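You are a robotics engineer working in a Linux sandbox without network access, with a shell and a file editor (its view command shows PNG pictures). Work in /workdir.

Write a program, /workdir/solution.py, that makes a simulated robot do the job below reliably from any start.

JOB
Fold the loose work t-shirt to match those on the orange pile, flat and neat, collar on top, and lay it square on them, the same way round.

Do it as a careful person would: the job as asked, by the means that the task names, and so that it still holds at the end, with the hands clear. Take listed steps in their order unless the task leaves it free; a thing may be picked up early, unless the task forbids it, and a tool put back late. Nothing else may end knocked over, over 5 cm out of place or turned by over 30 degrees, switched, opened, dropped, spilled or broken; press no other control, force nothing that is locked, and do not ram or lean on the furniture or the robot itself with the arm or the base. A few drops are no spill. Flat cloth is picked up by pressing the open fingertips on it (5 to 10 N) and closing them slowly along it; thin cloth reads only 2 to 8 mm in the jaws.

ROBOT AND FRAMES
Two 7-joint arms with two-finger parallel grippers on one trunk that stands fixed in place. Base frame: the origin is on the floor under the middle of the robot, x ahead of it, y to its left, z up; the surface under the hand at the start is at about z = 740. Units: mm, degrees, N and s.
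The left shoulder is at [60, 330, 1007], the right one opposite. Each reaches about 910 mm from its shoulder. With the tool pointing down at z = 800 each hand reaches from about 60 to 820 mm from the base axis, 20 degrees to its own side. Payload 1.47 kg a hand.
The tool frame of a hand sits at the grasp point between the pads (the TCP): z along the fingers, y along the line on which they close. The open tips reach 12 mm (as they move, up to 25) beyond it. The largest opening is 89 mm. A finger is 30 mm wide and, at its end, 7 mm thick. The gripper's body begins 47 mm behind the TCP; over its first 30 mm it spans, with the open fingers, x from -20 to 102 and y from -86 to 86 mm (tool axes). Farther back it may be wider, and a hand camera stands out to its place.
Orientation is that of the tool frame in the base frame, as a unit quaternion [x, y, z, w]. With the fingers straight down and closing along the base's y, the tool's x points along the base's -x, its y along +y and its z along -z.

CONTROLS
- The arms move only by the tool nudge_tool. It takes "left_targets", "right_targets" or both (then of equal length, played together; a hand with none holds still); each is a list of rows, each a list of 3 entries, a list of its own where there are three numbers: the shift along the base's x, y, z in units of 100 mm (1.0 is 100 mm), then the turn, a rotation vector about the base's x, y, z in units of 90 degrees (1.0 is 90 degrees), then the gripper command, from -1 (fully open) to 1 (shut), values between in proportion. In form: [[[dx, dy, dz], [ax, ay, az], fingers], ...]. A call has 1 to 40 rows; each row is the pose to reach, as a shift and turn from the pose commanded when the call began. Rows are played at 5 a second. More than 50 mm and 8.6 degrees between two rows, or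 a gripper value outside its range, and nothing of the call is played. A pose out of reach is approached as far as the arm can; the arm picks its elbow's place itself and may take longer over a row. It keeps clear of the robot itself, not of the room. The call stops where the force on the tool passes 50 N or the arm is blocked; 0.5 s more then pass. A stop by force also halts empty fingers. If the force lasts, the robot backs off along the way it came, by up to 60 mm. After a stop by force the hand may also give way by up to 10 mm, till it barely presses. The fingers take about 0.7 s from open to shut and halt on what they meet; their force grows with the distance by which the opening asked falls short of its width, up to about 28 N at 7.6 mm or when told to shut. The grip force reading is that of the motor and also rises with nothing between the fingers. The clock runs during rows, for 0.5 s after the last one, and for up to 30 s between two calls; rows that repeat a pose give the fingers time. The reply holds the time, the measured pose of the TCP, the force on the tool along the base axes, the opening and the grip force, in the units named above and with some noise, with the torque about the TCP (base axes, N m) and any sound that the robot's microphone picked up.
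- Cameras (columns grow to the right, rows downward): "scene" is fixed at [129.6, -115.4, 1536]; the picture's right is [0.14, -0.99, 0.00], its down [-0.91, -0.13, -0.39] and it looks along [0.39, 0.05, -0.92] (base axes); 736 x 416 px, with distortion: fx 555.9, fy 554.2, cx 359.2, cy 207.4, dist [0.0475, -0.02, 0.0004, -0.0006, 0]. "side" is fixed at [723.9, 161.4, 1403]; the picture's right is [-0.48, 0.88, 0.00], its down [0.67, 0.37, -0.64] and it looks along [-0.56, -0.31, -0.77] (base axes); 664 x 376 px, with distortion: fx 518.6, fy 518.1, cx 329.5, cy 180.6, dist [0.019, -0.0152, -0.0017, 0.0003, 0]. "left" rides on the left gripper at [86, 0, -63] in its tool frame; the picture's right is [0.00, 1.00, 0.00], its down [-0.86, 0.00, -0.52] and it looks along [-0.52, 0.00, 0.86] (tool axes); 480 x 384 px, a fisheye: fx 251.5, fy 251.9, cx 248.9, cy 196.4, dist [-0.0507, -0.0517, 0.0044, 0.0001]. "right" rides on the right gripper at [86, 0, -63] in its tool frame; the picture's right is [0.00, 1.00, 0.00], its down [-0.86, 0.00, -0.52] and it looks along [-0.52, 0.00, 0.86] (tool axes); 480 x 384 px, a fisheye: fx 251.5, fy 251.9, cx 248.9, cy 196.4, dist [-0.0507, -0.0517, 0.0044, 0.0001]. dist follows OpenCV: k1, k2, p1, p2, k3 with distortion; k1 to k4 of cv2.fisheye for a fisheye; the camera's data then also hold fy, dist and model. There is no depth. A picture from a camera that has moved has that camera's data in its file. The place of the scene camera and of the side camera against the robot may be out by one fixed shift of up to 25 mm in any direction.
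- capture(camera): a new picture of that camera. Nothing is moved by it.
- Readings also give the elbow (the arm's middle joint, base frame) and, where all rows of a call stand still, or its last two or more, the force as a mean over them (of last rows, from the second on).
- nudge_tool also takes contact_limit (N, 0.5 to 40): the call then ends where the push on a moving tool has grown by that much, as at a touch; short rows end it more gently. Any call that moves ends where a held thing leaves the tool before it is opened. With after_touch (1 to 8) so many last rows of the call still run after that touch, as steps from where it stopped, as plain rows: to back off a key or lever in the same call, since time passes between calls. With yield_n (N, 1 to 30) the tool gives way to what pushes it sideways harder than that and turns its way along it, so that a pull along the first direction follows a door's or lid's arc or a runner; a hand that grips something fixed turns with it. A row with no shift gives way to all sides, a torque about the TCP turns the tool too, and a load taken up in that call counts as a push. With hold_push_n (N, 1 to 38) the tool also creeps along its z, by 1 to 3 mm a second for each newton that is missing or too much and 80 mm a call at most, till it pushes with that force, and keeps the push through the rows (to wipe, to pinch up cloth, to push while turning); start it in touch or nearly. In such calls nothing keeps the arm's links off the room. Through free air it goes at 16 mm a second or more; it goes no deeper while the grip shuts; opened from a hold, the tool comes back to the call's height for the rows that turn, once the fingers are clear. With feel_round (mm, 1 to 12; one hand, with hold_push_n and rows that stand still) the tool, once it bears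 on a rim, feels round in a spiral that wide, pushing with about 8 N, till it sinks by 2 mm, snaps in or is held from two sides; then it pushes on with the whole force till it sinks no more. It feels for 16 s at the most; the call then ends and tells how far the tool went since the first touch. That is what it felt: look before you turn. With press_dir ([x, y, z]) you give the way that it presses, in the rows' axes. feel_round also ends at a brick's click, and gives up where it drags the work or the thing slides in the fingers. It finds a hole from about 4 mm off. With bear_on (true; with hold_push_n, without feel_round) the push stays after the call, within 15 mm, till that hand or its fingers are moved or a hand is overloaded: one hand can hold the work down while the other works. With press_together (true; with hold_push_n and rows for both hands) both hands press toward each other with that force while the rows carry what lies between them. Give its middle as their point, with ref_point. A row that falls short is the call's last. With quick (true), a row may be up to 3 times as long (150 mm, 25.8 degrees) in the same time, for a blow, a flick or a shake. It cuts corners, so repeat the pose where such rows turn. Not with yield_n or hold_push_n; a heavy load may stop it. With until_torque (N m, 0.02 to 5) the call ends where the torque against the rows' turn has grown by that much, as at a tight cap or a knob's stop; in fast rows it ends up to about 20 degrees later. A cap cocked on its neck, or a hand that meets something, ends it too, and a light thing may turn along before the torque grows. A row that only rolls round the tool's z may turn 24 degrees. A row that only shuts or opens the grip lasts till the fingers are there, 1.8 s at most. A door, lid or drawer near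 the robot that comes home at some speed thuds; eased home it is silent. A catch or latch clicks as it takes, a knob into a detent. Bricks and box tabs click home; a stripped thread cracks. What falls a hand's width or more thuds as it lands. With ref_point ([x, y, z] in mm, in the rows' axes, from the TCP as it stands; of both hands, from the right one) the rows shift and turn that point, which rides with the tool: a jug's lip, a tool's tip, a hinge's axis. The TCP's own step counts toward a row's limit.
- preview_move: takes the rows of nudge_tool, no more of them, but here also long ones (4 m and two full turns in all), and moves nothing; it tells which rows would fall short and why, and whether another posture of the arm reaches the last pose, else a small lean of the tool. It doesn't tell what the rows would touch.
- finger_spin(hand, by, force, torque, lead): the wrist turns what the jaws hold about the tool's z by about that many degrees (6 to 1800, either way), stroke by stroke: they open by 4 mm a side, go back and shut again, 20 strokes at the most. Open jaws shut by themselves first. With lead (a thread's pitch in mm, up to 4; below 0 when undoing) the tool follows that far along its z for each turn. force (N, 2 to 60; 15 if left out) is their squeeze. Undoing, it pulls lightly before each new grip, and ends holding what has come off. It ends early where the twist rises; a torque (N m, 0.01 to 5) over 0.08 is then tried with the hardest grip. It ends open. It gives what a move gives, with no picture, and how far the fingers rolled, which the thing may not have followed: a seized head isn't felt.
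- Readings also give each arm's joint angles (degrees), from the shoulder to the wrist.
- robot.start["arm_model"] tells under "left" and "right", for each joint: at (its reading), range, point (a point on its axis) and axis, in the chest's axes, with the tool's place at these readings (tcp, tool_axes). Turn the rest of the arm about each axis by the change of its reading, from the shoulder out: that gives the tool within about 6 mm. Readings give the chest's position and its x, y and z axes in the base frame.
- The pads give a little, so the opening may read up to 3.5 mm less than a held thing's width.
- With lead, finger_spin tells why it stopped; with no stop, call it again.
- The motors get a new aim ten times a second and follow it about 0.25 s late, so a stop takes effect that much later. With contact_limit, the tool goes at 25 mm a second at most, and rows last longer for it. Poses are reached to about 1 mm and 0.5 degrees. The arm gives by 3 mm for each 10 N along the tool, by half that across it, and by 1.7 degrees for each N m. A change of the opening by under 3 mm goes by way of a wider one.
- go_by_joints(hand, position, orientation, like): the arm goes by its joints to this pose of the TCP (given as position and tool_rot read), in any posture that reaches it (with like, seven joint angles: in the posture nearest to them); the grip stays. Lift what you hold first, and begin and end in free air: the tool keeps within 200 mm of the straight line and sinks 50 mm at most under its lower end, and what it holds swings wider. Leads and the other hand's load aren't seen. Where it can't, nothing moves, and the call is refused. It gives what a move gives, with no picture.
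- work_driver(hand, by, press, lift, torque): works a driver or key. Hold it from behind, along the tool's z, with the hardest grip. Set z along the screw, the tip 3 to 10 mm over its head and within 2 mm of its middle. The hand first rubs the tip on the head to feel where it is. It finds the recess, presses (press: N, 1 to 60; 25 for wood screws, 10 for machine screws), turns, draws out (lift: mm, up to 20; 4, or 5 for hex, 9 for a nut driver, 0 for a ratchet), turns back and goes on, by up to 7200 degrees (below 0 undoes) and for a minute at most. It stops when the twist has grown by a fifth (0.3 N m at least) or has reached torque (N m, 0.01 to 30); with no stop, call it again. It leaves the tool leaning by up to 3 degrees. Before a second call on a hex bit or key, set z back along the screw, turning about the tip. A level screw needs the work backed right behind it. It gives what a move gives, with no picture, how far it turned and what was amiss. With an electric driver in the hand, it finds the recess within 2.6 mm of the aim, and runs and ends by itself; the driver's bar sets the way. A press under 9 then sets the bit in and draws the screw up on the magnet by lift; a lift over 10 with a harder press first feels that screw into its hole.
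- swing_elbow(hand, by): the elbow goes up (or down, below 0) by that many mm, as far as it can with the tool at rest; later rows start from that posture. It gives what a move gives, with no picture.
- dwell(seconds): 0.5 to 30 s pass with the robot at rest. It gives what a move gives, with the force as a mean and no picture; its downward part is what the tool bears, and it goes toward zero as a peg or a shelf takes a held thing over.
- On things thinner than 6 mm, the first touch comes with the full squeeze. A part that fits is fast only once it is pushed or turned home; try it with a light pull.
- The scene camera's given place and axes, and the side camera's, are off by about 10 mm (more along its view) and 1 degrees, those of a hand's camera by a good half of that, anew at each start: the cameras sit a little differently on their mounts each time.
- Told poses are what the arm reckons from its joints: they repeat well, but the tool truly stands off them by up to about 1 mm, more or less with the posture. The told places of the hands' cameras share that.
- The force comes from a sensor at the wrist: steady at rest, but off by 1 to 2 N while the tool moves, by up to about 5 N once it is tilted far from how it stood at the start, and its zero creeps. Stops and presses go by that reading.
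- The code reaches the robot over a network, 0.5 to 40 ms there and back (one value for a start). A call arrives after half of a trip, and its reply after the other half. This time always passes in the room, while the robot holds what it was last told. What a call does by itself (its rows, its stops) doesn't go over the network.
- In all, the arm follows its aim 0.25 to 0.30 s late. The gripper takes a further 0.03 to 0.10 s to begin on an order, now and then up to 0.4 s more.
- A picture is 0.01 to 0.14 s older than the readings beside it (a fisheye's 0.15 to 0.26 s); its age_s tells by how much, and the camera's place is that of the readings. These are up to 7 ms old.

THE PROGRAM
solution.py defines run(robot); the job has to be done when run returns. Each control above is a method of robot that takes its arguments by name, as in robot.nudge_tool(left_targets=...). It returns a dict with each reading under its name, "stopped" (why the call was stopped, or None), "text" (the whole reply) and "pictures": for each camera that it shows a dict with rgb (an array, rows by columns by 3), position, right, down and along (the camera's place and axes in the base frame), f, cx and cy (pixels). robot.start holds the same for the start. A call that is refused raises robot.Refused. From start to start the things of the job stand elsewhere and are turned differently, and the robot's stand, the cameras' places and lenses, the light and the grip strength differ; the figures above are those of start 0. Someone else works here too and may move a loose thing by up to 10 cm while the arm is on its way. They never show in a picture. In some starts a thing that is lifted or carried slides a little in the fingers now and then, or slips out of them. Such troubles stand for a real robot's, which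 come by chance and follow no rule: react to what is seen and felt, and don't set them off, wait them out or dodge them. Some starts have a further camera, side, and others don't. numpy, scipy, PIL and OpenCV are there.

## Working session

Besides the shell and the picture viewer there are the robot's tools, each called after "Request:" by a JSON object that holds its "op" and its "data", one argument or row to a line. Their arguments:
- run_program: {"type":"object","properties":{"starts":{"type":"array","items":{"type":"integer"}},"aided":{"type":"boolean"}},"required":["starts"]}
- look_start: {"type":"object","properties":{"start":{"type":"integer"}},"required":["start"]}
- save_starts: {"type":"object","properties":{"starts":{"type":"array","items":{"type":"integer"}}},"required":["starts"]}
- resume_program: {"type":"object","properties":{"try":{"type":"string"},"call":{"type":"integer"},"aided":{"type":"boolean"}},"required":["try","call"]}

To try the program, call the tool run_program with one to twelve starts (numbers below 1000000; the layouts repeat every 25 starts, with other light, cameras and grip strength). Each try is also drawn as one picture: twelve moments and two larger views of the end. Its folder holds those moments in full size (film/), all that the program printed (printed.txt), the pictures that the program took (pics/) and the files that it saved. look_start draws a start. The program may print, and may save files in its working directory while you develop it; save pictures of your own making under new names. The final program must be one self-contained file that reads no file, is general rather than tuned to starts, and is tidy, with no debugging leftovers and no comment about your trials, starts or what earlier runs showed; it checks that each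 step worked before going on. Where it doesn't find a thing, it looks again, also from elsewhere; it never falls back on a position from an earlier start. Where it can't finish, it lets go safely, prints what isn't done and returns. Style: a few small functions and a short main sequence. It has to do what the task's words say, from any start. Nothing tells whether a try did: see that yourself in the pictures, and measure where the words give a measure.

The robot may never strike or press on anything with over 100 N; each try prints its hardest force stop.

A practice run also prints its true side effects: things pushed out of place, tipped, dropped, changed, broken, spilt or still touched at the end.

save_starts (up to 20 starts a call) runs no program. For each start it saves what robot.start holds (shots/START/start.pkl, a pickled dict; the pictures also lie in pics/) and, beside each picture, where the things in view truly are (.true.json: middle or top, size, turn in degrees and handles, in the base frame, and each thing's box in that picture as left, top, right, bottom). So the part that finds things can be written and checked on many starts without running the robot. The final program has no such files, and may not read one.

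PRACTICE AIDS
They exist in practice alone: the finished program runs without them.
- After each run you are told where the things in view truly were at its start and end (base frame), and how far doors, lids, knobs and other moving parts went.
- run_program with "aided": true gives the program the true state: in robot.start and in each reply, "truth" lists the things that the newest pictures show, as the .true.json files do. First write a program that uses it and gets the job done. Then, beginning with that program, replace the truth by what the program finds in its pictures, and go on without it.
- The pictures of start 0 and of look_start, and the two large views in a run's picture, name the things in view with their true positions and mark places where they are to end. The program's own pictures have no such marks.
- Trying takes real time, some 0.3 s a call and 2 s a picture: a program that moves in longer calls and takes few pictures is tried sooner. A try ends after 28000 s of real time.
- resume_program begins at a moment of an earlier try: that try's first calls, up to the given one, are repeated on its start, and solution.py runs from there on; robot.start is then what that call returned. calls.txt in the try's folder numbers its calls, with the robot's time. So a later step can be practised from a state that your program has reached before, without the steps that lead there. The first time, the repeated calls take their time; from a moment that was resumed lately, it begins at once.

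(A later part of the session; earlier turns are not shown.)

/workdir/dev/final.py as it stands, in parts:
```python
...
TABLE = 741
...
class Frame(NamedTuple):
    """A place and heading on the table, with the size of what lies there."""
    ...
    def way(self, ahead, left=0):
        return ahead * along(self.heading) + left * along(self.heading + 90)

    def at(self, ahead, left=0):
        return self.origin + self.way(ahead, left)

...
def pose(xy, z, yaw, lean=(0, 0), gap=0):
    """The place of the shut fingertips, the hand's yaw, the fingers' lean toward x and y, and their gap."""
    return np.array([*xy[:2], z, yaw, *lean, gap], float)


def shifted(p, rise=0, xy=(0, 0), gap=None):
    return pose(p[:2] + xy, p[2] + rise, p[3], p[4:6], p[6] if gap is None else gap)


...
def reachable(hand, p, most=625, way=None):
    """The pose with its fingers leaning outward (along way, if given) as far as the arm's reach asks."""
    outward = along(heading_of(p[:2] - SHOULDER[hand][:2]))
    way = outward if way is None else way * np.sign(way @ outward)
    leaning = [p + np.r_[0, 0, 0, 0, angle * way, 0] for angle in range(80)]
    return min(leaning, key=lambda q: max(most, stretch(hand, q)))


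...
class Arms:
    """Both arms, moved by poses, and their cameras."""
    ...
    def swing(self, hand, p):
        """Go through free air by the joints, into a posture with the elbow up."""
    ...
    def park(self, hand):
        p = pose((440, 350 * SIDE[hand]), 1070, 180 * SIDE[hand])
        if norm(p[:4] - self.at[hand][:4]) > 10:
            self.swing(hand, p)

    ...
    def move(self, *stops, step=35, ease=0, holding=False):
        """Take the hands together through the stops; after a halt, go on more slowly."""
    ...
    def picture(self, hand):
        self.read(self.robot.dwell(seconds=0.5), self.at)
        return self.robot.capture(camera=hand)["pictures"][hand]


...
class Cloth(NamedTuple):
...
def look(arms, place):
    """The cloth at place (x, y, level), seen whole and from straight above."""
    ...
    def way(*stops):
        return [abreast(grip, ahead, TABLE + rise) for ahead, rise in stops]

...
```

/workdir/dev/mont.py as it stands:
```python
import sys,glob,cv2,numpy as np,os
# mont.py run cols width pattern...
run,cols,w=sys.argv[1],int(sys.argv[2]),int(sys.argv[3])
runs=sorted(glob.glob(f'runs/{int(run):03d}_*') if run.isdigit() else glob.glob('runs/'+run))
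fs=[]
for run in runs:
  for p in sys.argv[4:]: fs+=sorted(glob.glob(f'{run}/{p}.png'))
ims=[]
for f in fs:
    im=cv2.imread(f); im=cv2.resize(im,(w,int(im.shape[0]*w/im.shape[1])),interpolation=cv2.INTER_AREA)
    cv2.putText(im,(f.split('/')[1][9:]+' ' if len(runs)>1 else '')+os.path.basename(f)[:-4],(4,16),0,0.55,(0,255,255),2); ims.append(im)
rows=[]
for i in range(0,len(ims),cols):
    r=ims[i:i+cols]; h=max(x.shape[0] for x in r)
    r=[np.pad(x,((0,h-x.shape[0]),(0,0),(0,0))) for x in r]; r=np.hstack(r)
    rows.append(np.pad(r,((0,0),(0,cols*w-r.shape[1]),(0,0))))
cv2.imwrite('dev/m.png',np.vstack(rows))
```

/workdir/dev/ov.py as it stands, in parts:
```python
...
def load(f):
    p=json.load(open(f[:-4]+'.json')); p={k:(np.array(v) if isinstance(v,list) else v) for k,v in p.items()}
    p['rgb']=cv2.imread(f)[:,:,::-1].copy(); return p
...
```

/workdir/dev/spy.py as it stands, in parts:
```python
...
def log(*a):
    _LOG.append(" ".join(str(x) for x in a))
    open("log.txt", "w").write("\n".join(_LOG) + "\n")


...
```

```bash
cd /workdir; grep -v "TRUTH.*folded" runs/030_start101/log.txt | sed 's/| l p=[^|]*//' | cut -c1-300; python3 dev/mont.py 30 2 720 "pics/*_right" ; ls runs/030_start101/pics
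```

```text
#1 go_by _run t=250.8 wall=1177   | r p=[368, -446, 1048] F=[-0.8, 0.6, -0.5] w=88.7 g=0.2 q=[18, -31, -34, 126, -8, 84, -115]
#2 go_by _run/look/view_from t=253.8 wall=1187   | r p=[397, -324, 1224] F=[-0.4, 0.5, 0.0] w=88.7 g=0.0 q=[1, -31, 0, 106, 0, 91, 1]
#4 capture right _run/look/view_from
TRUTH _run/look/view_from {'name': 'loose work t-shirt', 'centre': [447.0, -331.0, 814.0], 'corners': [[270.0, -252.0, 831.0], [339.0, -499.0, 821.0], [655.0, -415.0, 802.0], [587.0, -152.0, 797.0]], 'top_z': 846.0, 'own_corners': [[570.0, -224.0, 804.0], [598.0, -385.0, 804.0], [515.0, -268.0, 828.
GOT look cloth at [ 469.  -323.   812.8] frame [472.7, -319.9, 14.4, 376.3, 270.5]
#5 go_by _run t=259.2 wall=1197   | r p=[324, -6, 891] F=[0.3, -0.1, 0.1] w=88.7 g=0.1 q=[1, 77, 100, 105, -72, 131, -175]
#7 capture right _run
TRUTH _run {'name': 'loose work t-shirt', 'centre': [447.0, -331.0, 814.0], 'corners': [[270.0, -252.0, 831.0], [339.0, -499.0, 821.0], [655.0, -415.0, 802.0], [587.0, -152.0, 797.0]], 'top_z': 846.0, 'own_corners': [[570.0, -224.0, 804.0], [598.0, -385.0, 804.0], [515.0, -268.0, 828.0], [511.0, -35
#8 go_by _run t=265.3 wall=1206   | r p=[322, -361, 973] F=[-0.1, 0.4, -0.3] w=88.7 g=0.0 q=[26, -49, -26, 151, -20, 75, -1]
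#9 nudge _run t=266.5 wall=1208   | r p=[322, -360, 873] F=[-0.4, 0.5, -0.2] w=60.0 g=0.0 q=[25, -40, -33, 163, -26, 55, -1]
#10 nudge _run t=269.6 wall=1236 STOP stopped in row 13 (right hand): the force on the tool changed by as much as was asked; the commanded pose now lies on the row's line, as far along as the tool got  | r p=[323, -361, 827] F=[-0.3, 0.9, 2.9] w=60.3 g=0.5 q=[25, -32, -37, 167, -28, 43, -1]
#11 nudge _run t=270.6 wall=1248   | r p=[321, -361, 872] F=[-0.3, 0.3, -0.6] w=60.0 g=0.1 q=[24, -41, -32, 164, -26, 55, -1]
#13 capture right _run
TRUTH _run {'name': 'loose work t-shirt', 'centre': [447.0, -331.0, 814.0], 'corners': [[269.0, -252.0, 829.0], [339.0, -499.0, 820.0], [655.0, -415.0, 802.0], [587.0, -152.0, 797.0]], 'top_z': 846.0, 'own_corners': [[570.0, -224.0, 804.0], [598.0, -385.0, 804.0], [515.0, -268.0, 828.0], [511.0, -35
#14 nudge _run t=272.8 wall=1254   | r p=[303, -288, 873] F=[-0.2, 0.2, -0.6] w=60.0 g=0.1 q=[30, -43, -22, 167, -18, 55, 10]
#15 nudge _run t=275.9 wall=1287 STOP stopped in row 13 (right hand): the force on the tool changed by as much as was asked; the commanded pose now lies on the row's line, as far along as the tool got  | r p=[305, -288, 830] F=[-1.0, 0.4, 3.0] w=60.3 g=0.7 q=[31, -34, -26, 170, -21, 44, 10]
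#16 nudge _run t=276.9 wall=1296   | r p=[302, -289, 872] F=[-0.3, 0.3, 0.0] w=60.0 g=0.1 q=[30, -43, -22, 167, -19, 55, 10]
#18 capture right _run
TRUTH _run {'name': 'loose work t-shirt', 'centre': [447.0, -331.0, 814.0], 'corners': [[268.0, -241.0, 816.0], [339.0, -499.0, 820.0], [656.0, -415.0, 802.0], [587.0, -152.0, 797.0]], 'top_z': 846.0, 'own_corners': [[570.0, -224.0, 804.0], [598.0, -385.0, 804.0], [515.0, -268.0, 828.0], [511.0, -35
#19 nudge _run t=280.3 wall=1300   | r p=[342, -432, 873] F=[-0.3, 0.3, -0.3] w=60.0 g=0.1 q=[21, -34, -42, 157, -29, 53, -12]
#20 nudge _run t=283.4 wall=1324 STOP stopped in row 13 (right hand): the force on the tool changed by as much as was asked; the commanded pose now lies on the row's line, as far along as the tool got  | r p=[341, -433, 829] F=[-0.9, 0.4, 3.1] w=60.0 g=0.8 q=[23, -26, -47, 160, -29, 42, -13]
#21 nudge _run t=285.2 wall=1338   | r p=[340, -434, 872] F=[-0.4, 0.2, -0.4] w=60.0 g=0.0 q=[21, -34, -42, 157, -28, 53, -13]
#23 capture right _run
TRUTH _run {'name': 'loose work t-shirt', 'centre': [447.0, -331.0, 813.0], 'corners': [[262.0, -251.0, 818.0], [337.0, -501.0, 815.0], [655.0, -415.0, 802.0], [587.0, -152.0, 797.0]], 'top_z': 846.0, 'own_corners': [[570.0, -224.0, 804.0], [598.0, -385.0, 804.0], [515.0, -268.0, 828.0], [511.0, -35
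#24 go_by _run/look/view_from t=288.0 wall=1343   | r p=[398, -324, 1224] F=[-0.9, 0.7, -0.2] w=60.0 g=0.0 q=[1, -30, 0, 106, 0, 92, 1]
#26 capture right _run/look/view_from
TRUTH _run/look/view_from {'name': 'loose work t-shirt', 'centre': [447.0, -331.0, 813.0], 'corners': [[262.0, -251.0, 818.0], [337.0, -501.0, 815.0], [655.0, -415.0, 802.0], [587.0, -152.0, 797.0]], 'top_z': 846.0, 'own_corners': [[570.0, -224.0, 804.0], [598.0, -385.0, 804.0], [515.0, -268.0, 828.
GOT look cloth at [ 468.  -322.   812.8] frame [471.6, -320.3, 14.3, 378.0, 270.7]
#27 go_by _run t=293.4 wall=1351   | r p=[324, -5, 891] F=[0.5, 0.0, -0.1] w=60.0 g=0.1 q=[2, 78, 100, 104, -73, 132, -176]
#29 capture right _run
TRUTH _run {'name': 'loose work t-shirt', 'centre': [447.0, -331.0, 813.0], 'corners': [[262.0, -251.0, 818.0], [337.0, -501.0, 815.0], [655.0, -415.0, 802.0], [587.0, -152.0, 797.0]], 'top_z': 846.0, 'own_corners': [[570.0, -224.0, 804.0], [598.0, -385.0, 804.0], [515.0, -268.0, 828.0], [511.0, -35
#30 go_by _run t=298.6 wall=1357   | r p=[323, -361, 972] F=[-0.2, -0.2, -0.2] w=60.0 g=0.0 q=[26, -48, -26, 151, -20, 75, -1]
#31 nudge _run t=299.8 wall=1358   | r p=[321, -361, 873] F=[-0.3, 0.3, -0.3] w=60.0 g=0.0 q=[24, -40, -32, 164, -25, 55, -1]
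#32 nudge _run t=303.1 wall=1381 STOP stopped in row 14 (right hand): the force on the tool changed by as much as was asked; the commanded pose now lies on the row's line, as far along as the tool got  | r p=[323, -362, 826] F=[0.0, 0.4, 3.4] w=60.3 g=0.6 q=[25, -32, -37, 167, -28, 42, -1]
#33 nudge _run t=304.1 wall=1391   | r p=[321, -360, 872] F=[-0.8, 0.5, 0.2] w=60.0 g=0.0 q=[24, -41, -32, 164, -25, 55, -1]
#35 capture right _run
TRUTH _run {'name': 'loose work t-shirt', 'centre': [447.0, -331.0, 813.0], 'corners': [[267.0, -242.0, 817.0], [337.0, -500.0, 816.0], [655.0, -415.0, 802.0], [588.0, -152.0, 797.0]], 'top_z': 846.0, 'own_corners': [[570.0, -224.0, 804.0], [598.0, -385.0, 804.0], [515.0, -268.0, 828.0], [511.0, -35
#36 nudge _run t=306.4 wall=1394   | r p=[303, -288, 872] F=[-0.4, 0.6, 0.0] w=60.0 g=0.0 q=[30, -43, -22, 167, -18, 55, 10]
#37 nudge _run t=309.7 wall=1426 STOP stopped in row 14 (right hand): the force on the tool changed by as much as was asked; the commanded pose now lies on the row's line, as far along as the tool got  | r p=[305, -288, 828] F=[-2.1, -0.4, 5.5] w=60.3 g=0.6 q=[31, -34, -26, 170, -21, 43, 10]
#38 nudge _run t=310.7 wall=1438   | r p=[302, -289, 870] F=[-0.5, 0.2, -0.6] w=60.0 g=0.0 q=[30, -43, -23, 167, -19, 55, 10]
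#40 capture right _run
TRUTH _run {'name': 'loose work t-shirt', 'centre': [447.0, -331.0, 813.0], 'corners': [[266.0, -241.0, 815.0], [337.0, -500.0, 816.0], [656.0, -415.0, 802.0], [588.0, -152.0, 797.0]], 'top_z': 846.0, 'own_corners': [[570.0, -224.0, 804.0], [598.0, -385.0, 804.0], [515.0, -268.0, 828.0], [511.0, -35
#41 nudge _run t=313.5 wall=1444   | r p=[341, -434, 873] F=[-0.5, 0.4, -0.2] w=60.0 g=0.1 q=[21, -34, -42, 158, -28, 53, -12]
#42 nudge _run t=316.9 wall=1471 STOP stopped in row 14 (right hand): the force on the tool changed by as much as was asked; the commanded pose now lies on the row's line, as far along as the tool got  | r p=[342, -434, 827] F=[-1.2, -0.4, 5.0] w=60.9 g=1.9 q=[22, -25, -46, 161, -29, 40, -12]
#43 nudge _run t=317.9 wall=1485   | r p=[338, -432, 871] F=[-0.3, -0.1, -0.4] w=60.0 g=0.0 q=[20, -34, -42, 157, -27, 53, -14]
#45 capture right _run
TRUTH _run {'name': 'loose work t-shirt', 'centre': [447.0, -330.0, 813.0], 'corners': [[266.0, -241.0, 815.0], [338.0, -500.0, 814.0], [655.0, -415.0, 802.0], [588.0, -152.0, 797.0]], 'top_z': 846.0, 'own_corners': [[570.0, -224.0, 804.0], [598.0, -385.0, 804.0], [515.0, -268.0, 828.0], [511.0, -35
#46 go_by _run/look/view_from t=320.7 wall=1492   | r p=[398, -323, 1225] F=[-0.2, 0.6, -0.2] w=60.0 g=0.1 q=[1, -30, 0, 106, 0, 92, 1]
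#48 capture right _run/look/view_from
TRUTH _run/look/view_from {'name': 'loose work t-shirt', 'centre': [447.0, -330.0, 813.0], 'corners': [[266.0, -241.0, 815.0], [338.0, -500.0, 814.0], [655.0, -415.0, 802.0], [588.0, -152.0, 797.0]], 'top_z': 846.0, 'own_corners': [[570.0, -224.0, 804.0], [598.0, -385.0, 804.0], [515.0, -268.0, 828.
GOT look cloth at [ 466.  -322.   812.8] frame [471.1, -320.2, 14.3, 378.0, 271.4]
#49 go_by _run t=326.0 wall=1502   | r p=[324, -5, 891] F=[0.3, 0.3, 0.2] w=60.0 g=0.1 q=[2, 78, 100, 104, -73, 132, -176]
#51 capture right _run
TRUTH _run {'name': 'loose work t-shirt', 'centre': [447.0, -330.0, 813.0], 'corners': [[266.0, -241.0, 815.0], [338.0, -500.0, 814.0], [655.0, -415.0, 802.0], [588.0, -152.0, 797.0]], 'top_z': 846.0, 'own_corners': [[570.0, -224.0, 804.0], [598.0, -385.0, 804.0], [515.0, -268.0, 828.0], [511.0, -35
160_right.json
160_right.png
163_right.json
163_right.png
170_right.json
170_right.png
175_right.json
175_right.png
181_right.json
181_right.png
184_right.json
184_right.png
187_right.json
187_right.png
194_right.json
194_right.png
199_right.json
199_right.png
204_right.json
204_right.png
208_right.json
208_right.png
211_right.json
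211_right.png
```

```bash
cd /workdir; python3 - <<'E'
import cv2,numpy as np
d='runs/030_start101/pics/'
ims=[cv2.resize(cv2.imread(d+n+'_right.png')[:260],None,fx=2,fy=2,interpolation=cv2.INTER_CUBIC) for n in ('163','211','160','208')]
cv2.imwrite('dev/m.png',np.vstack([np.hstack(ims[:2]),np.hstack(ims[2:])]))
E
```

```text
(no output)
```

View /workdir/dev/m.png

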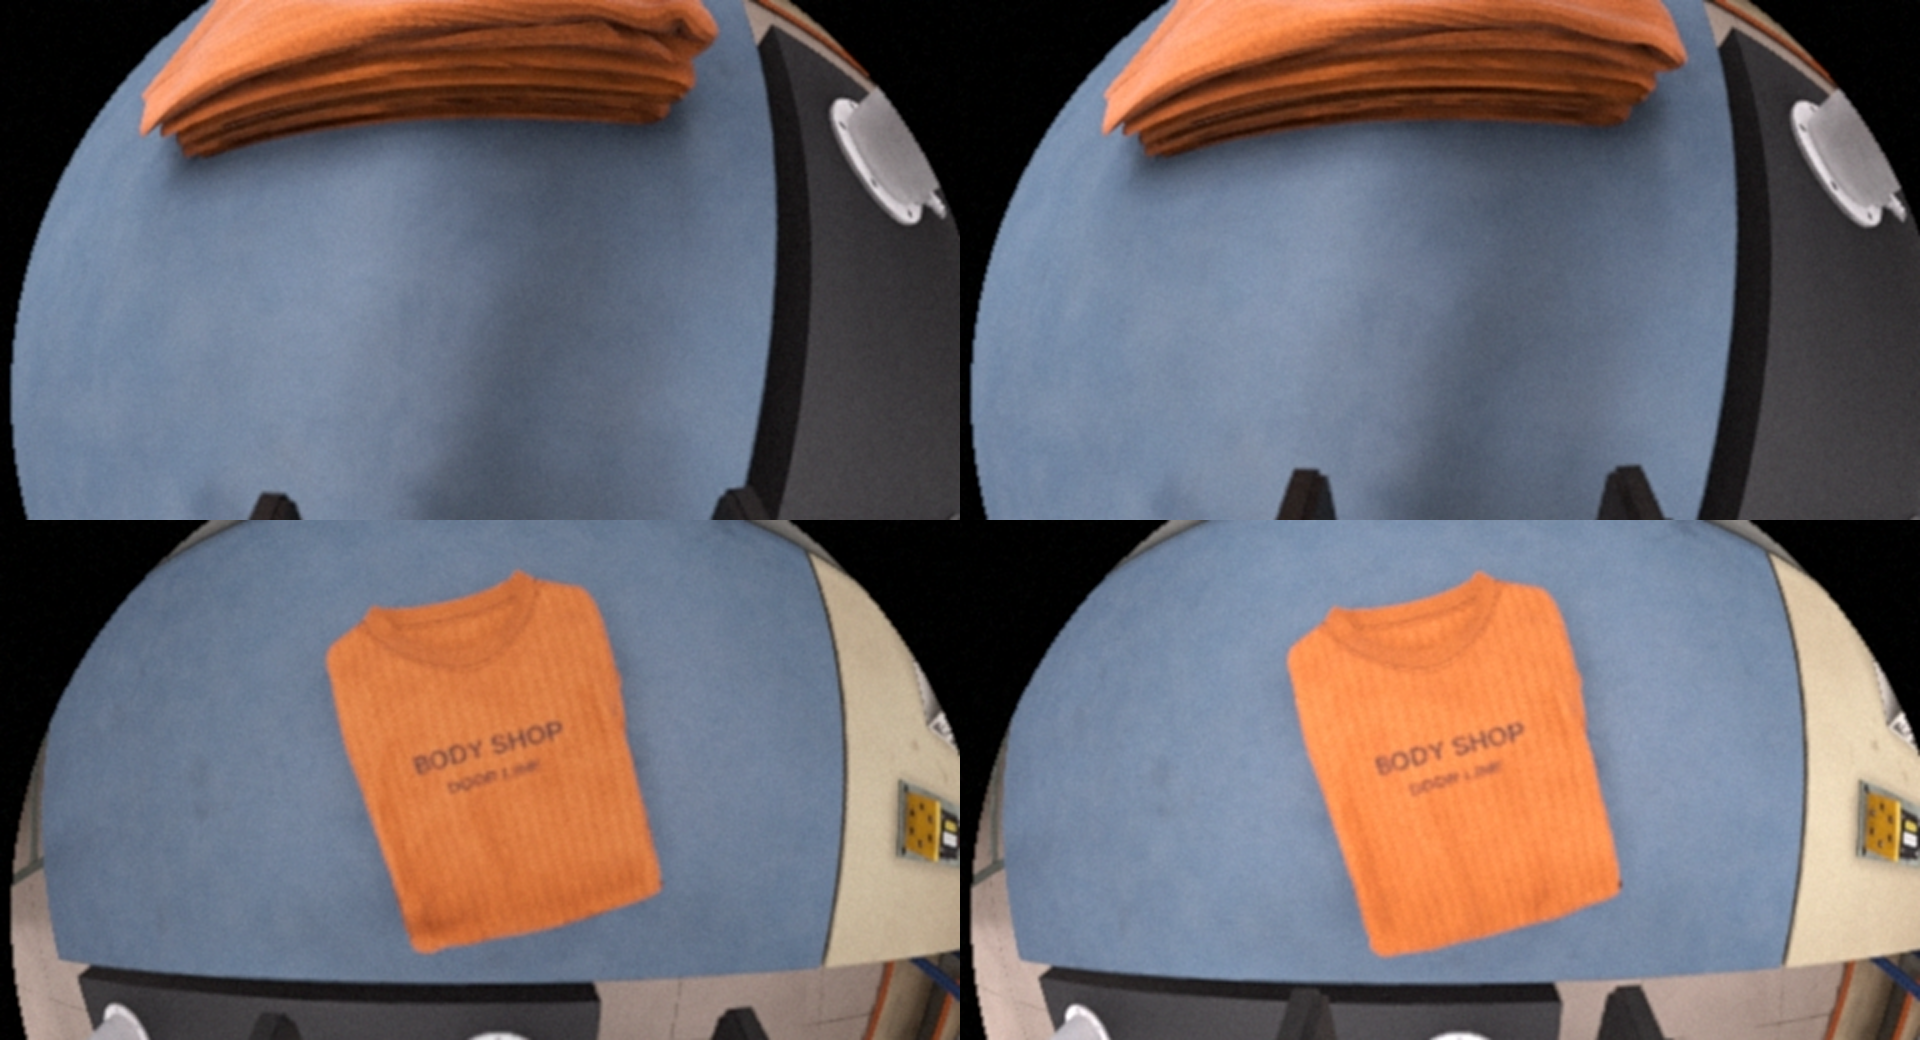

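```bash
cd /workdir; cat > dev/x1.py <<'E'

def _run(robot):
    arms = Arms(robot)
    goal, top = Frame(np.array([467.3, -323.9]), 14.3, 352, 270), 797.8
    arms.park("left")
    def profile():
        arms.swing("right", pose(goal.at(0, 330), TABLE + 100, goal.heading + 90 - 360 * 0, goal.way(0, -58)))
        arms.picture("right")
    try:
        profile()
    except Exception as e:
        log("profile", repr(e))
    arms.swing("right", pose(goal.at(50), top + 150, goal.heading - 180))
    for ahead in (60, 0, -50, -100, -150):
        for aside in (-75, 0, 75):
            p = reachable("right", pose(goal.at(ahead, aside), top + 55, goal.heading - 180, gap=45))
            arms.move({"right": p}, {"right": shifted(p, -47)}, step=20)
            arms.move({"right": p})
            arms.picture("right")
    look(arms, np.r_[goal.origin, top + 15])
    try:
        profile()
    except Exception as e:
        log("profile", repr(e))
E
cat dev/final.py dev/spy.py dev/x1.py > solution.py
```

```text
(no output)
```

Request:
{"op": "resume_program", "data": {
  "try": "029_start101",
  "call": 126,
  "aided": true
}}

```text
start 101: the program ran to its end; ended at 332 s after 71 calls; force stops 0; side effects: crew pile was pushed out of place; picture: runs/031_start101/film.png
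truly, at the start (base frame, mm): loose work t-shirt middle [454.0, 44.0, 744.0], its own corners (two of the hem, then the upper outer ends) [[427.0, 357.0, 747.0], [662.0, -77.0, 746.0], [589.0, -319.0, 741.0], [478.0, 396.0, 741.0]], the middle of its top edge [664.0, 58.0, 742.0], 64% lying open
truly, at the end (base frame, mm): loose work t-shirt middle [448.0, -331.0, 811.0], its own corners (two of the hem, then the upper outer ends) [[571.0, -226.0, 803.0], [599.0, -385.0, 804.0], [514.0, -268.0, 821.0], [515.0, -355.0, 808.0]], the middle of its top edge [635.0, -280.0, 800.0], 29% lying open; folded orange t-shirt middle [470.0, -321.0, 789.0], turned -76.0 degrees; folded orange t-shirt middle [478.0, -325.0, 769.0], turned -75.0 degrees; folded orange t-shirt middle [482.0, -322.0, 749.0], turned -76.0 degrees
```

```bash
cd /workdir; grep -v "TRUTH.*folded" runs/031_start101/log.txt | sed 's/| l p=[^|]*//; s/.name.: .loose work t-shirt., //; s/q=.*//' | grep -v capture | cut -c1-220; python3 - <<'E'
import cv2,numpy as np,glob
fs=sorted(glob.glob('runs/031_start101/pics/*_right.png'))
ims=[cv2.resize(cv2.imread(f)[:260],None,fx=2,fy=2,interpolation=cv2.INTER_CUBIC) for f in (fs[0],fs[-1],'runs/030_start101/pics/160_right.png',fs[-2])]
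cv2.imwrite('dev/m.png',np.vstack([np.hstack(ims[:2]),np.hstack(ims[2:])]))
E
```

```text
#1 go_by _run t=250.8 wall=6   | r p=[368, -446, 1048] F=[-0.8, 0.6, -0.5] w=88.7 g=0.2 
#2 go_by _run t=256.5 wall=16   | r p=[380, 17, 855] F=[0.3, 0.6, 0.2] w=88.7 g=0.0 
TRUTH _run {'centre': [447.0, -331.0, 814.0], 'corners': [[270.0, -252.0, 831.0], [339.0, -499.0, 821.0], [655.0, -415.0, 802.0], [587.0, -152.0, 797.0]], 'top_z': 846.0, 'own_corners': [[570.0, -224.0, 804.0], [598.0, -
#5 go_by _run t=260.8 wall=23   | r p=[516, -312, 972] F=[-0.4, 0.2, 0.0] w=88.7 g=0.1 
#6 nudge _run t=263.2 wall=34   | r p=[545, -382, 833] F=[-0.9, 0.5, 3.8] w=44.7 g=0.6 
#7 nudge _run t=264.2 wall=44   | r p=[543, -381, 876] F=[-0.4, 0.3, -0.3] w=44.7 g=0.1 
TRUTH _run {'centre': [448.0, -331.0, 813.0], 'corners': [[271.0, -253.0, 832.0], [342.0, -500.0, 821.0], [656.0, -415.0, 802.0], [587.0, -152.0, 797.0]], 'top_z': 846.0, 'own_corners': [[570.0, -224.0, 804.0], [600.0, -
#10 nudge _run t=267.2 wall=56   | r p=[526, -309, 832] F=[-1.2, 0.2, 3.2] w=45.2 g=0.1 
#11 nudge _run t=268.2 wall=65   | r p=[525, -309, 876] F=[-0.5, 0.4, -0.3] w=44.7 g=0.1 
TRUTH _run {'centre': [448.0, -331.0, 813.0], 'corners': [[272.0, -252.0, 833.0], [342.0, -500.0, 822.0], [656.0, -415.0, 801.0], [588.0, -152.0, 797.0]], 'top_z': 846.0, 'own_corners': [[570.0, -225.0, 804.0], [600.0, -
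#14 nudge _run t=271.2 wall=75   | r p=[508, -236, 833] F=[-1.3, 0.5, 3.8] w=45.2 g=0.4 
#15 nudge _run t=272.2 wall=86   | r p=[506, -237, 876] F=[-0.6, 0.3, -0.7] w=44.7 g=0.0 
TRUTH _run {'centre': [448.0, -330.0, 813.0], 'corners': [[272.0, -252.0, 832.0], [342.0, -499.0, 822.0], [656.0, -415.0, 801.0], [589.0, -152.0, 798.0]], 'top_z': 846.0, 'own_corners': [[571.0, -226.0, 803.0], [600.0, -
#18 nudge _run t=276.1 wall=100   | r p=[487, -397, 832] F=[-1.8, 0.2, 4.9] w=45.2 g=0.2 
#19 nudge _run t=277.0 wall=111   | r p=[485, -397, 876] F=[-0.1, 0.5, -0.1] w=44.7 g=0.1 
TRUTH _run {'centre': [448.0, -331.0, 812.0], 'corners': [[272.0, -252.0, 832.0], [344.0, -500.0, 822.0], [655.0, -416.0, 801.0], [589.0, -152.0, 798.0]], 'top_z': 846.0, 'own_corners': [[571.0, -226.0, 803.0], [599.0, -
#22 nudge _run t=280.1 wall=124   | r p=[467, -323, 832] F=[-0.8, 1.1, 3.0] w=44.7 g=0.0 
#23 nudge _run t=281.0 wall=134   | r p=[467, -324, 876] F=[-0.4, 0.3, -0.3] w=44.7 g=0.1 
TRUTH _run {'centre': [448.0, -331.0, 812.0], 'corners': [[271.0, -252.0, 832.0], [344.0, -501.0, 821.0], [655.0, -416.0, 801.0], [589.0, -152.0, 798.0]], 'top_z': 846.0, 'own_corners': [[571.0, -226.0, 803.0], [599.0, -
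#26 nudge _run t=284.1 wall=145   | r p=[449, -251, 833] F=[-0.9, -0.2, 3.7] w=45.2 g=0.5 
#27 nudge _run t=285.1 wall=156   | r p=[448, -252, 876] F=[-0.5, 0.5, -0.6] w=44.7 g=0.0 
TRUTH _run {'centre': [448.0, -331.0, 812.0], 'corners': [[271.0, -252.0, 832.0], [344.0, -501.0, 821.0], [655.0, -416.0, 801.0], [588.0, -151.0, 798.0]], 'top_z': 846.0, 'own_corners': [[571.0, -226.0, 803.0], [599.0, -
#30 nudge _run t=288.9 wall=170   | r p=[439, -409, 833] F=[-0.6, 0.8, 4.3] w=45.2 g=0.7 
#31 nudge _run t=289.9 wall=182   | r p=[436, -409, 875] F=[-0.2, 0.3, -0.1] w=44.7 g=0.0 
TRUTH _run {'centre': [448.0, -331.0, 811.0], 'corners': [[271.0, -252.0, 832.0], [344.0, -501.0, 822.0], [655.0, -416.0, 801.0], [588.0, -151.0, 798.0]], 'top_z': 846.0, 'own_corners': [[571.0, -226.0, 803.0], [599.0, -
#34 nudge _run t=292.9 wall=195   | r p=[420, -336, 833] F=[-0.2, 0.5, 1.9] w=44.7 g=0.5 
#35 nudge _run t=293.9 wall=206   | r p=[418, -337, 876] F=[-0.1, -0.1, -0.6] w=44.7 g=0.1 
TRUTH _run {'centre': [448.0, -331.0, 811.0], 'corners': [[271.0, -252.0, 832.0], [344.0, -501.0, 821.0], [655.0, -416.0, 801.0], [588.0, -152.0, 798.0]], 'top_z': 846.0, 'own_corners': [[571.0, -226.0, 803.0], [599.0, -
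#38 nudge _run t=296.9 wall=220   | r p=[401, -263, 832] F=[-0.7, 0.9, 3.1] w=45.2 g=0.8 
#39 nudge _run t=297.9 wall=232   | r p=[399, -264, 876] F=[-0.7, 0.3, -0.4] w=44.7 g=0.0 
TRUTH _run {'centre': [448.0, -331.0, 811.0], 'corners': [[271.0, -251.0, 831.0], [344.0, -501.0, 821.0], [655.0, -416.0, 801.0], [588.0, -152.0, 798.0]], 'top_z': 846.0, 'own_corners': [[571.0, -226.0, 803.0], [599.0, -
#42 nudge _run t=301.8 wall=248   | r p=[389, -422, 832] F=[-0.5, 0.1, 2.5] w=45.2 g=0.3 
#43 nudge _run t=302.8 wall=262   | r p=[389, -421, 877] F=[-0.4, 0.2, -0.4] w=44.7 g=0.0 
TRUTH _run {'centre': [448.0, -331.0, 811.0], 'corners': [[271.0, -251.0, 831.0], [344.0, -502.0, 821.0], [655.0, -416.0, 801.0], [588.0, -152.0, 798.0]], 'top_z': 846.0, 'own_corners': [[571.0, -226.0, 803.0], [599.0, -
#46 nudge _run t=305.8 wall=275   | r p=[370, -348, 832] F=[-0.5, 0.0, 0.2] w=44.7 g=0.1 
#47 nudge _run t=306.8 wall=288   | r p=[370, -349, 878] F=[-0.7, 0.2, -0.3] w=44.7 g=0.1 
TRUTH _run {'centre': [448.0, -331.0, 811.0], 'corners': [[271.0, -251.0, 831.0], [343.0, -502.0, 820.0], [655.0, -416.0, 801.0], [588.0, -152.0, 798.0]], 'top_z': 846.0, 'own_corners': [[571.0, -226.0, 803.0], [599.0, -
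#50 nudge _run t=309.8 wall=304   | r p=[352, -275, 832] F=[-1.1, 0.5, 3.9] w=45.2 g=0.2 
#51 nudge _run t=310.8 wall=320   | r p=[351, -276, 876] F=[-0.5, 0.2, -0.8] w=44.7 g=0.0 
TRUTH _run {'centre': [448.0, -331.0, 811.0], 'corners': [[277.0, -240.0, 816.0], [343.0, -502.0, 820.0], [655.0, -416.0, 802.0], [588.0, -151.0, 798.0]], 'top_z': 845.0, 'own_corners': [[571.0, -226.0, 803.0], [599.0, -
#54 nudge _run t=314.6 wall=335   | r p=[341, -433, 832] F=[0.1, -0.2, 2.2] w=45.2 g=0.7 
#55 nudge _run t=315.6 wall=348   | r p=[339, -434, 877] F=[-0.5, 0.6, -0.2] w=44.7 g=0.0 
TRUTH _run {'centre': [448.0, -331.0, 811.0], 'corners': [[270.0, -251.0, 830.0], [344.0, -499.0, 819.0], [655.0, -416.0, 802.0], [588.0, -151.0, 798.0]], 'top_z': 845.0, 'own_corners': [[571.0, -226.0, 803.0], [599.0, -
#58 nudge _run t=318.6 wall=361   | r p=[322, -361, 831] F=[-0.3, 0.4, 0.1] w=44.7 g=0.2 
#59 nudge _run t=319.6 wall=374   | r p=[322, -361, 878] F=[-0.7, 0.7, -0.4] w=44.7 g=0.1 
TRUTH _run {'centre': [448.0, -331.0, 811.0], 'corners': [[269.0, -252.0, 829.0], [344.0, -499.0, 819.0], [655.0, -416.0, 802.0], [588.0, -151.0, 798.0]], 'top_z': 844.0, 'own_corners': [[571.0, -226.0, 803.0], [599.0, -
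#62 nudge _run t=322.6 wall=391   | r p=[304, -288, 832] F=[-1.1, 1.2, 3.8] w=45.2 g=0.6 
#63 nudge _run t=323.6 wall=403   | r p=[303, -289, 876] F=[-0.3, 0.3, -0.4] w=44.7 g=0.0 
TRUTH _run {'centre': [448.0, -331.0, 811.0], 'corners': [[263.0, -251.0, 820.0], [344.0, -499.0, 819.0], [655.0, -416.0, 802.0], [588.0, -151.0, 798.0]], 'top_z': 841.0, 'own_corners': [[571.0, -226.0, 803.0], [599.0, -
#66 go_by _run/look/view_from t=326.7 wall=408   | r p=[398, -324, 1225] F=[-0.2, 0.6, 0.0] w=44.7 g=0.1 
TRUTH _run/look/view_from {'centre': [448.0, -331.0, 811.0], 'corners': [[263.0, -251.0, 820.0], [344.0, -499.0, 819.0], [655.0, -416.0, 802.0], [588.0, -151.0, 798.0]], 'top_z': 841.0, 'own_corners': [[571.0, -226.0, 80
GOT look cloth at [ 468.  -323.   812.8] frame [471.7, -320.2, 14.6, 377.5, 272.6]
#69 go_by _run t=331.1 wall=414   | r p=[380, 16, 854] F=[0.3, 0.6, 0.1] w=44.7 g=0.1 
TRUTH _run {'centre': [448.0, -331.0, 811.0], 'corners': [[263.0, -251.0, 820.0], [344.0, -499.0, 819.0], [655.0, -416.0, 802.0], [588.0, -151.0, 798.0]], 'top_z': 841.0, 'own_corners': [[571.0, -226.0, 803.0], [599.0, -
```

View /workdir/dev/m.png

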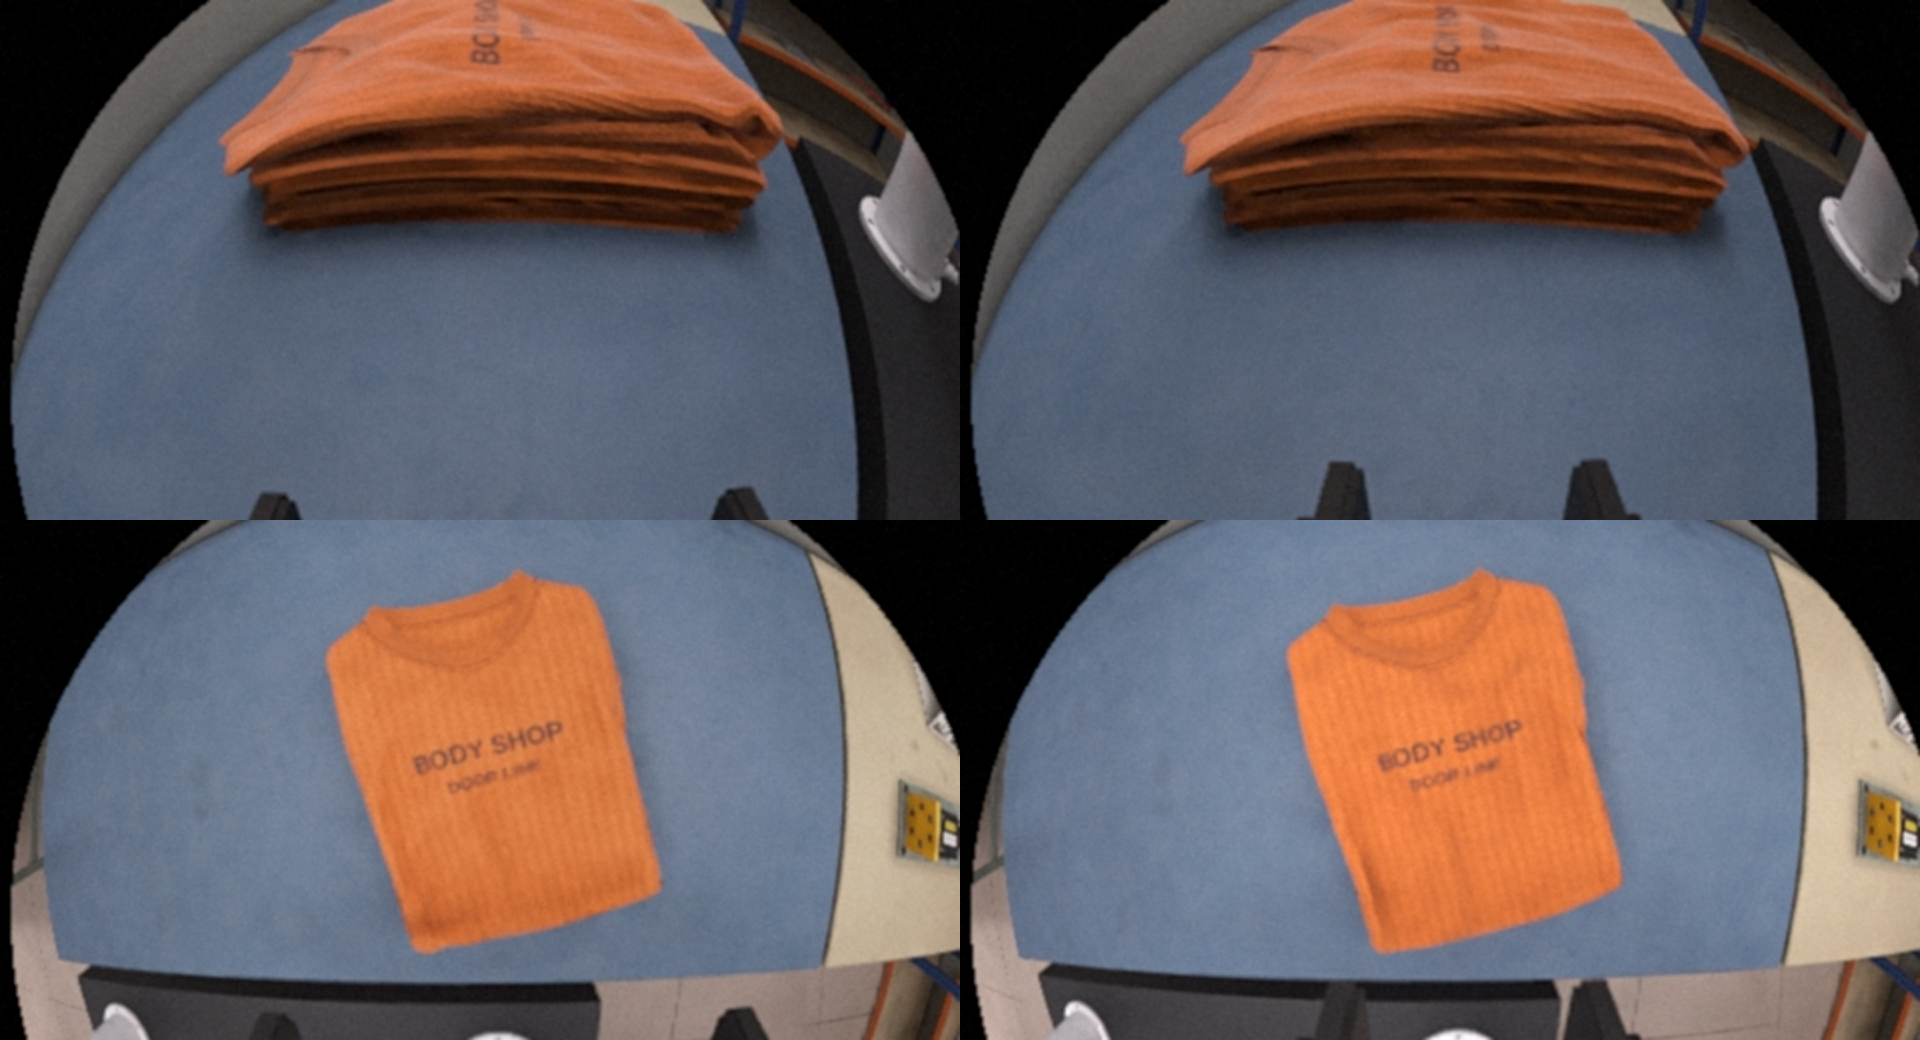

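```bash
cd /workdir; cat dev/tab.py | head -40; head -c 600 dev/piles.json; echo; ls shots | tr '\n' ' '; python3 - <<'E'
import json,glob,numpy as np
P=json.load(open('/workdir/dev/piles.json'))
for k in range(25):
    ts=[t for f in glob.glob(f'/workdir/shots/{k}/pics/*.true.json') for t in json.load(open(f))['things'] if 'loose' in t['name']]
    if not ts: print(k,'none'); continue
    t=ts[0]; oc=np.array(t['own_corners'])[:,:2]; c=np.array(t['corners'])[:,:2]
    g=oc[0]+(oc[1]-oc[0])*(247+122)/494
    s=oc[3]-oc[2]; hd=np.degrees(np.arctan2(s[1],s[0]))-90
    print(k,'head %5.1f'%hd,'grip',g.round(),'dist %d'%np.linalg.norm(g-(60,-330)),'near corner',c[c[:,0].argmin()],'rsleeve',oc[2],'pile',P[str(k)] if isinstance(P,dict) and str(k) in P else '')
E
```

```text
import glob,ast,re,numpy as np
seen={}
for d in sorted(glob.glob('runs/0*')):
    s=int(d.split('start')[1])%25
    try: L=open(d+'/log.txt').read().split('\n')
    except: continue
    ps=[ast.literal_eval(l[l.index('{'):]) for l in L if l.startswith('TRUTH') and 'folded' in l][:3]
    if ps and s not in seen: seen[s]=max(ps,key=lambda t:t['centre'][2])
for s,p in sorted(seen.items()):
    P=np.array(p['centre'][:2]); a=np.radians(p['yaw']+90); f=np.array([np.cos(a),np.sin(a)]); l=np.array([-f[1],f[0]])
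    S=np.array([60,330])
    D=lambda u,v:int(np.linalg.norm(P+u*f+v*l-S))
    sh=next(k for k in range(300) if D(120,128+k)<870)
    print(s,p['centre'],p['yaw']+90,'NL',D(-186,135),'f120',D(120,128),'f186',D(186,135),'shift',sh,'left edge y',(P+(143+sh)*l+np.outer([-186,186],f))[:,1].round())
{"0": [428.0, -577.0, 3.0], "1": [534.0, -583.0, 13.0], "11": [544.0, -494.0, -6.0], "2": [461.0, -570.0, -9.0], "22": [421.0, -656.0, -6.0], "3": [402.0, -623.0, 3.0], "4": [460.0, -599.0, -6.0], "5": [548.0, -547.0, 4.0], "6": [517.0, -470.0, -2.0], "7": [515.0, -501.0, -5.0], "8": [456.0, -574.0, 7.0], "9": [555.0, -486.0, 6.0], "10": [404.0, -609.0, 1.0], "12": [452.0, -568.0, -5.0], "13": [415.0, -599.0, -7.0], "14": [464.0, -519.0, -8.0], "15": [410.0, -604.0, 4.0], "16": [485.0, -571.0, -9.0], "17": [445.0, -596.0, -6.0], "18": [449.0, -585.0, 0.0], "19": [551.0, -582.0, 12.0], "20": [4
0 1 10 11 12 13 14 15 16 17 18 19 2 20 21 22 23 24 3 4 5 6 7 8 9 0 head   0.2 grip [599.  17.] dist 641 near corner [246. 277.] rsleeve [ 534. -328.] pile [428.0, -577.0, 3.0]
1 head   8.8 grip [603.  32.] dist 652 near corner [214. 236.] rsleeve [ 589. -320.] pile [534.0, -583.0, 13.0]
2 head  -0.4 grip [596.  30.] dist 645 near corner [245. 293.] rsleeve [ 526. -315.] pile [461.0, -570.0, -9.0]
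3 head   7.3 grip [615. -11.] dist 640 near corner [233. 203.] rsleeve [ 593. -362.] pile [402.0, -623.0, 3.0]
4 head   4.4 grip [625.  18.] dist 663 near corner [253. 251.] rsleeve [ 584. -332.] pile [460.0, -599.0, -6.0]
5 head  -5.7 grip [650.  83.] dist 720 near corner [324. 378.] rsleeve [ 548. -254.] pile [548.0, -547.0, 4.0]
6 head   8.3 grip [612. 138.] dist 724 near corner [226. 346.] rsleeve [ 596. -213.] pile [517.0, -470.0, -2.0]
7 head  -9.5 grip [620. 104.] dist 708 near corner [315. 420.] rsleeve [ 497. -226.] pile [515.0, -501.0, -5.0]
8 head   2.1 grip [642.   1.] dist 669 near corner [280. 249.] rsleeve [ 588. -347.] pile [456.0, -574.0, 7.0]
9 head   0.2 grip [628.  84.] dist 703 near corner [275. 344.] rsleeve [ 563. -262.] pile [555.0, -486.0, 6.0]
10 head  -4.5 grip [583. -10.] dist 613 near corner [252. 278.] rsleeve [ 489. -350.] pile [404.0, -609.0, 1.0]
11 head   3.1 grip [667.  96.] dist 741 near corner [300. 338.] rsleeve [ 618. -253.] pile [544.0, -494.0, -6.0]
12 head  -1.0 grip [598. -10.] dist 626 near corner [250. 258.] rsleeve [ 525. -354.] pile [452.0, -568.0, -5.0]
13 head  -0.6 grip [605. -13.] dist 630 near corner [255. 252.] rsleeve [ 535. -357.] pile [415.0, -599.0, -7.0]
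14 head  -4.5 grip [631.  55.] dist 688 near corner [300. 342.] rsleeve [ 537. -285.] pile [464.0, -519.0, -8.0]
15 head   6.3 grip [598.  60.] dist 664 near corner [219. 281.] rsleeve [ 570. -290.] pile [410.0, -604.0, 4.0]
16 head  -1.8 grip [569.  36.] dist 626 near corner [225. 309.] rsleeve [ 491. -307.] pile [485.0, -571.0, -9.0]
17 head  -0.1 grip [604.  35.] dist 654 near corner [251. 296.] rsleeve [ 536. -311.] pile [445.0, -596.0, -6.0]
18 head  -4.7 grip [591. -14.] dist 617 near corner [261. 275.] rsleeve [ 496. -353.] pile [449.0, -585.0, 0.0]
19 head  -0.2 grip [631.   9.] dist 663 near corner [279. 272.] rsleeve [ 562. -336.] pile [551.0, -582.0, 12.0]
20 head   0.4 grip [578.  82.] dist 662 near corner [223. 341.] rsleeve [ 513. -263.] pile [423.0, -520.0, -8.0]
21 head   5.5 grip [584.  36.] dist 639 near corner [208. 263.] rsleeve [ 550. -314.] pile [417.0, -595.0, 0.0]
22 head   1.5 grip [603. -48.] dist 611 near corner [244. 203.] rsleeve [ 545. -396.] pile [421.0, -656.0, -6.0]
23 head   0.1 grip [675.  85.] dist 741 near corner [321. 346.] rsleeve [ 608. -261.] pile [529.0, -457.0, -6.0]
24 head  -4.8 grip [627.  21.] dist 666 near corner [297. 310.] rsleeve [ 531. -318.] pile [476.0, -579.0, -2.0]
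```

```bash
cd /workdir; python3 dev/ov.py "029_start123" 2 1.5 744 100 1000 -700 650 left:4 left:-1 ; grep -v TRUTH runs/029_start123/log.txt | sed -n 30,52p | sed 's/| l p=[^|]*//' | cut -c1-200
```

```text
#35 nudge turn_over/draw_nearer/pinch t=53.8 wall=75   | r p=[397, -48, 863] F=[-0.1, -0.1, 0.1] w=50.0 g=0.1 q=[36, 3, 4, 132, -1, 45, 31]
#37 capture right turn_over/draw_nearer/pinch
#38 nudge turn_over/draw_nearer/pinch t=56.2 wall=84   | r p=[399, -49, 774] F=[-0.2, 0.0, 0.2] w=50.0 g=0.0 q=[36, 15, 4, 135, -2, 31, 31]
#39 nudge turn_over/draw_nearer/pinch t=65.2 wall=198   | r p=[400, -48, 769] F=[-0.6, -0.1, 6.0] w=4.4 g=6.0 q=[36, 15, 4, 135, -2, 29, 31]
GOT pinch None
#40 nudge turn_over/draw_nearer t=66.8 wall=226   | r p=[348, -108, 777] F=[-0.1, 0.8, 0.2] w=4.1 g=5.5 q=[34, 3, 4, 151, 0, 26, 27]
#41 nudge turn_over/draw_nearer t=67.9 wall=243   | r p=[349, -108, 777] F=[-0.3, 0.1, 0.0] w=29.9 g=0.0 q=[34, 3, 4, 151, 0, 26, 27]
#42 nudge turn_over/draw_nearer t=69.3 wall=257   | r p=[348, -108, 848] F=[-0.6, 0.3, 0.0] w=29.9 g=0.1 q=[33, -9, 4, 149, 1, 40, 26]
#43 nudge turn_over/draw_nearer t=70.7 wall=259   | r p=[378, -108, 977] F=[0.0, 0.5, 0.0] w=88.7 g=0.0 q=[32, -16, 3, 132, 1, 64, 24]
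GOT turn_over [488.1  42.3 744. ]
#44 go_by look/view_from t=72.3 wall=263   | r p=[441, -351, 1096] F=[-0.3, 0.4, -0.1] w=88.7 g=0.1 q=[-3, -19, 0, 115, 0, 84, -3]
#45 go_by look/view_from t=74.8 wall=266   | r p=[440, -350, 1096] F=[-0.3, 0.4, 0.1] w=88.7 g=0.0 q=[-3, -19, 0, 115, 0, 84, -3]
#47 capture left look/view_from
#48 go_by look/view_from t=77.2 wall=271   | r p=[440, -350, 1096] F=[-0.6, 0.1, -0.1] w=88.7 g=0.2 q=[-3, -19, 0, 115, 0, 84, -3]
#50 capture left look/view_from
GOT look cloth at [ 501. -123.  744.] frame [506.6, -130.2, -85.6, 1067.3, 344.1]
GOT loose_side ['frame [339.4, -187.1, 4.7, 0.0, 0.0]', array([ 672., -650.]), array([708., 110.])]
RAISED neck_of Missed('the shirt does not lie with its sleeves spread and its collar away from the robot')
RAISED turn_over Missed('the shirt does not lie with its sleeves spread and its collar away from the robot')
#51 nudge  t=79.9 wall=276   | r p=[440, -350, 1096] F=[-0.4, 0.6, 0.3] w=88.7 g=0.0 q=[-3, -19, 0, 115, 0, 84, -3]
#52 go_by look/view_from t=80.7 wall=277   | r p=[440, -350, 1096] F=[-0.3, 0.4, 0.2] w=88.7 g=0.0 q=[-3, -19, 0, 115, 0, 84, -3]
#54 capture left look/view_from
GOT look cloth at [ 499. -124.  744.] frame [505.8, -130.4, -85.7, 1068.0, 345.0]
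```

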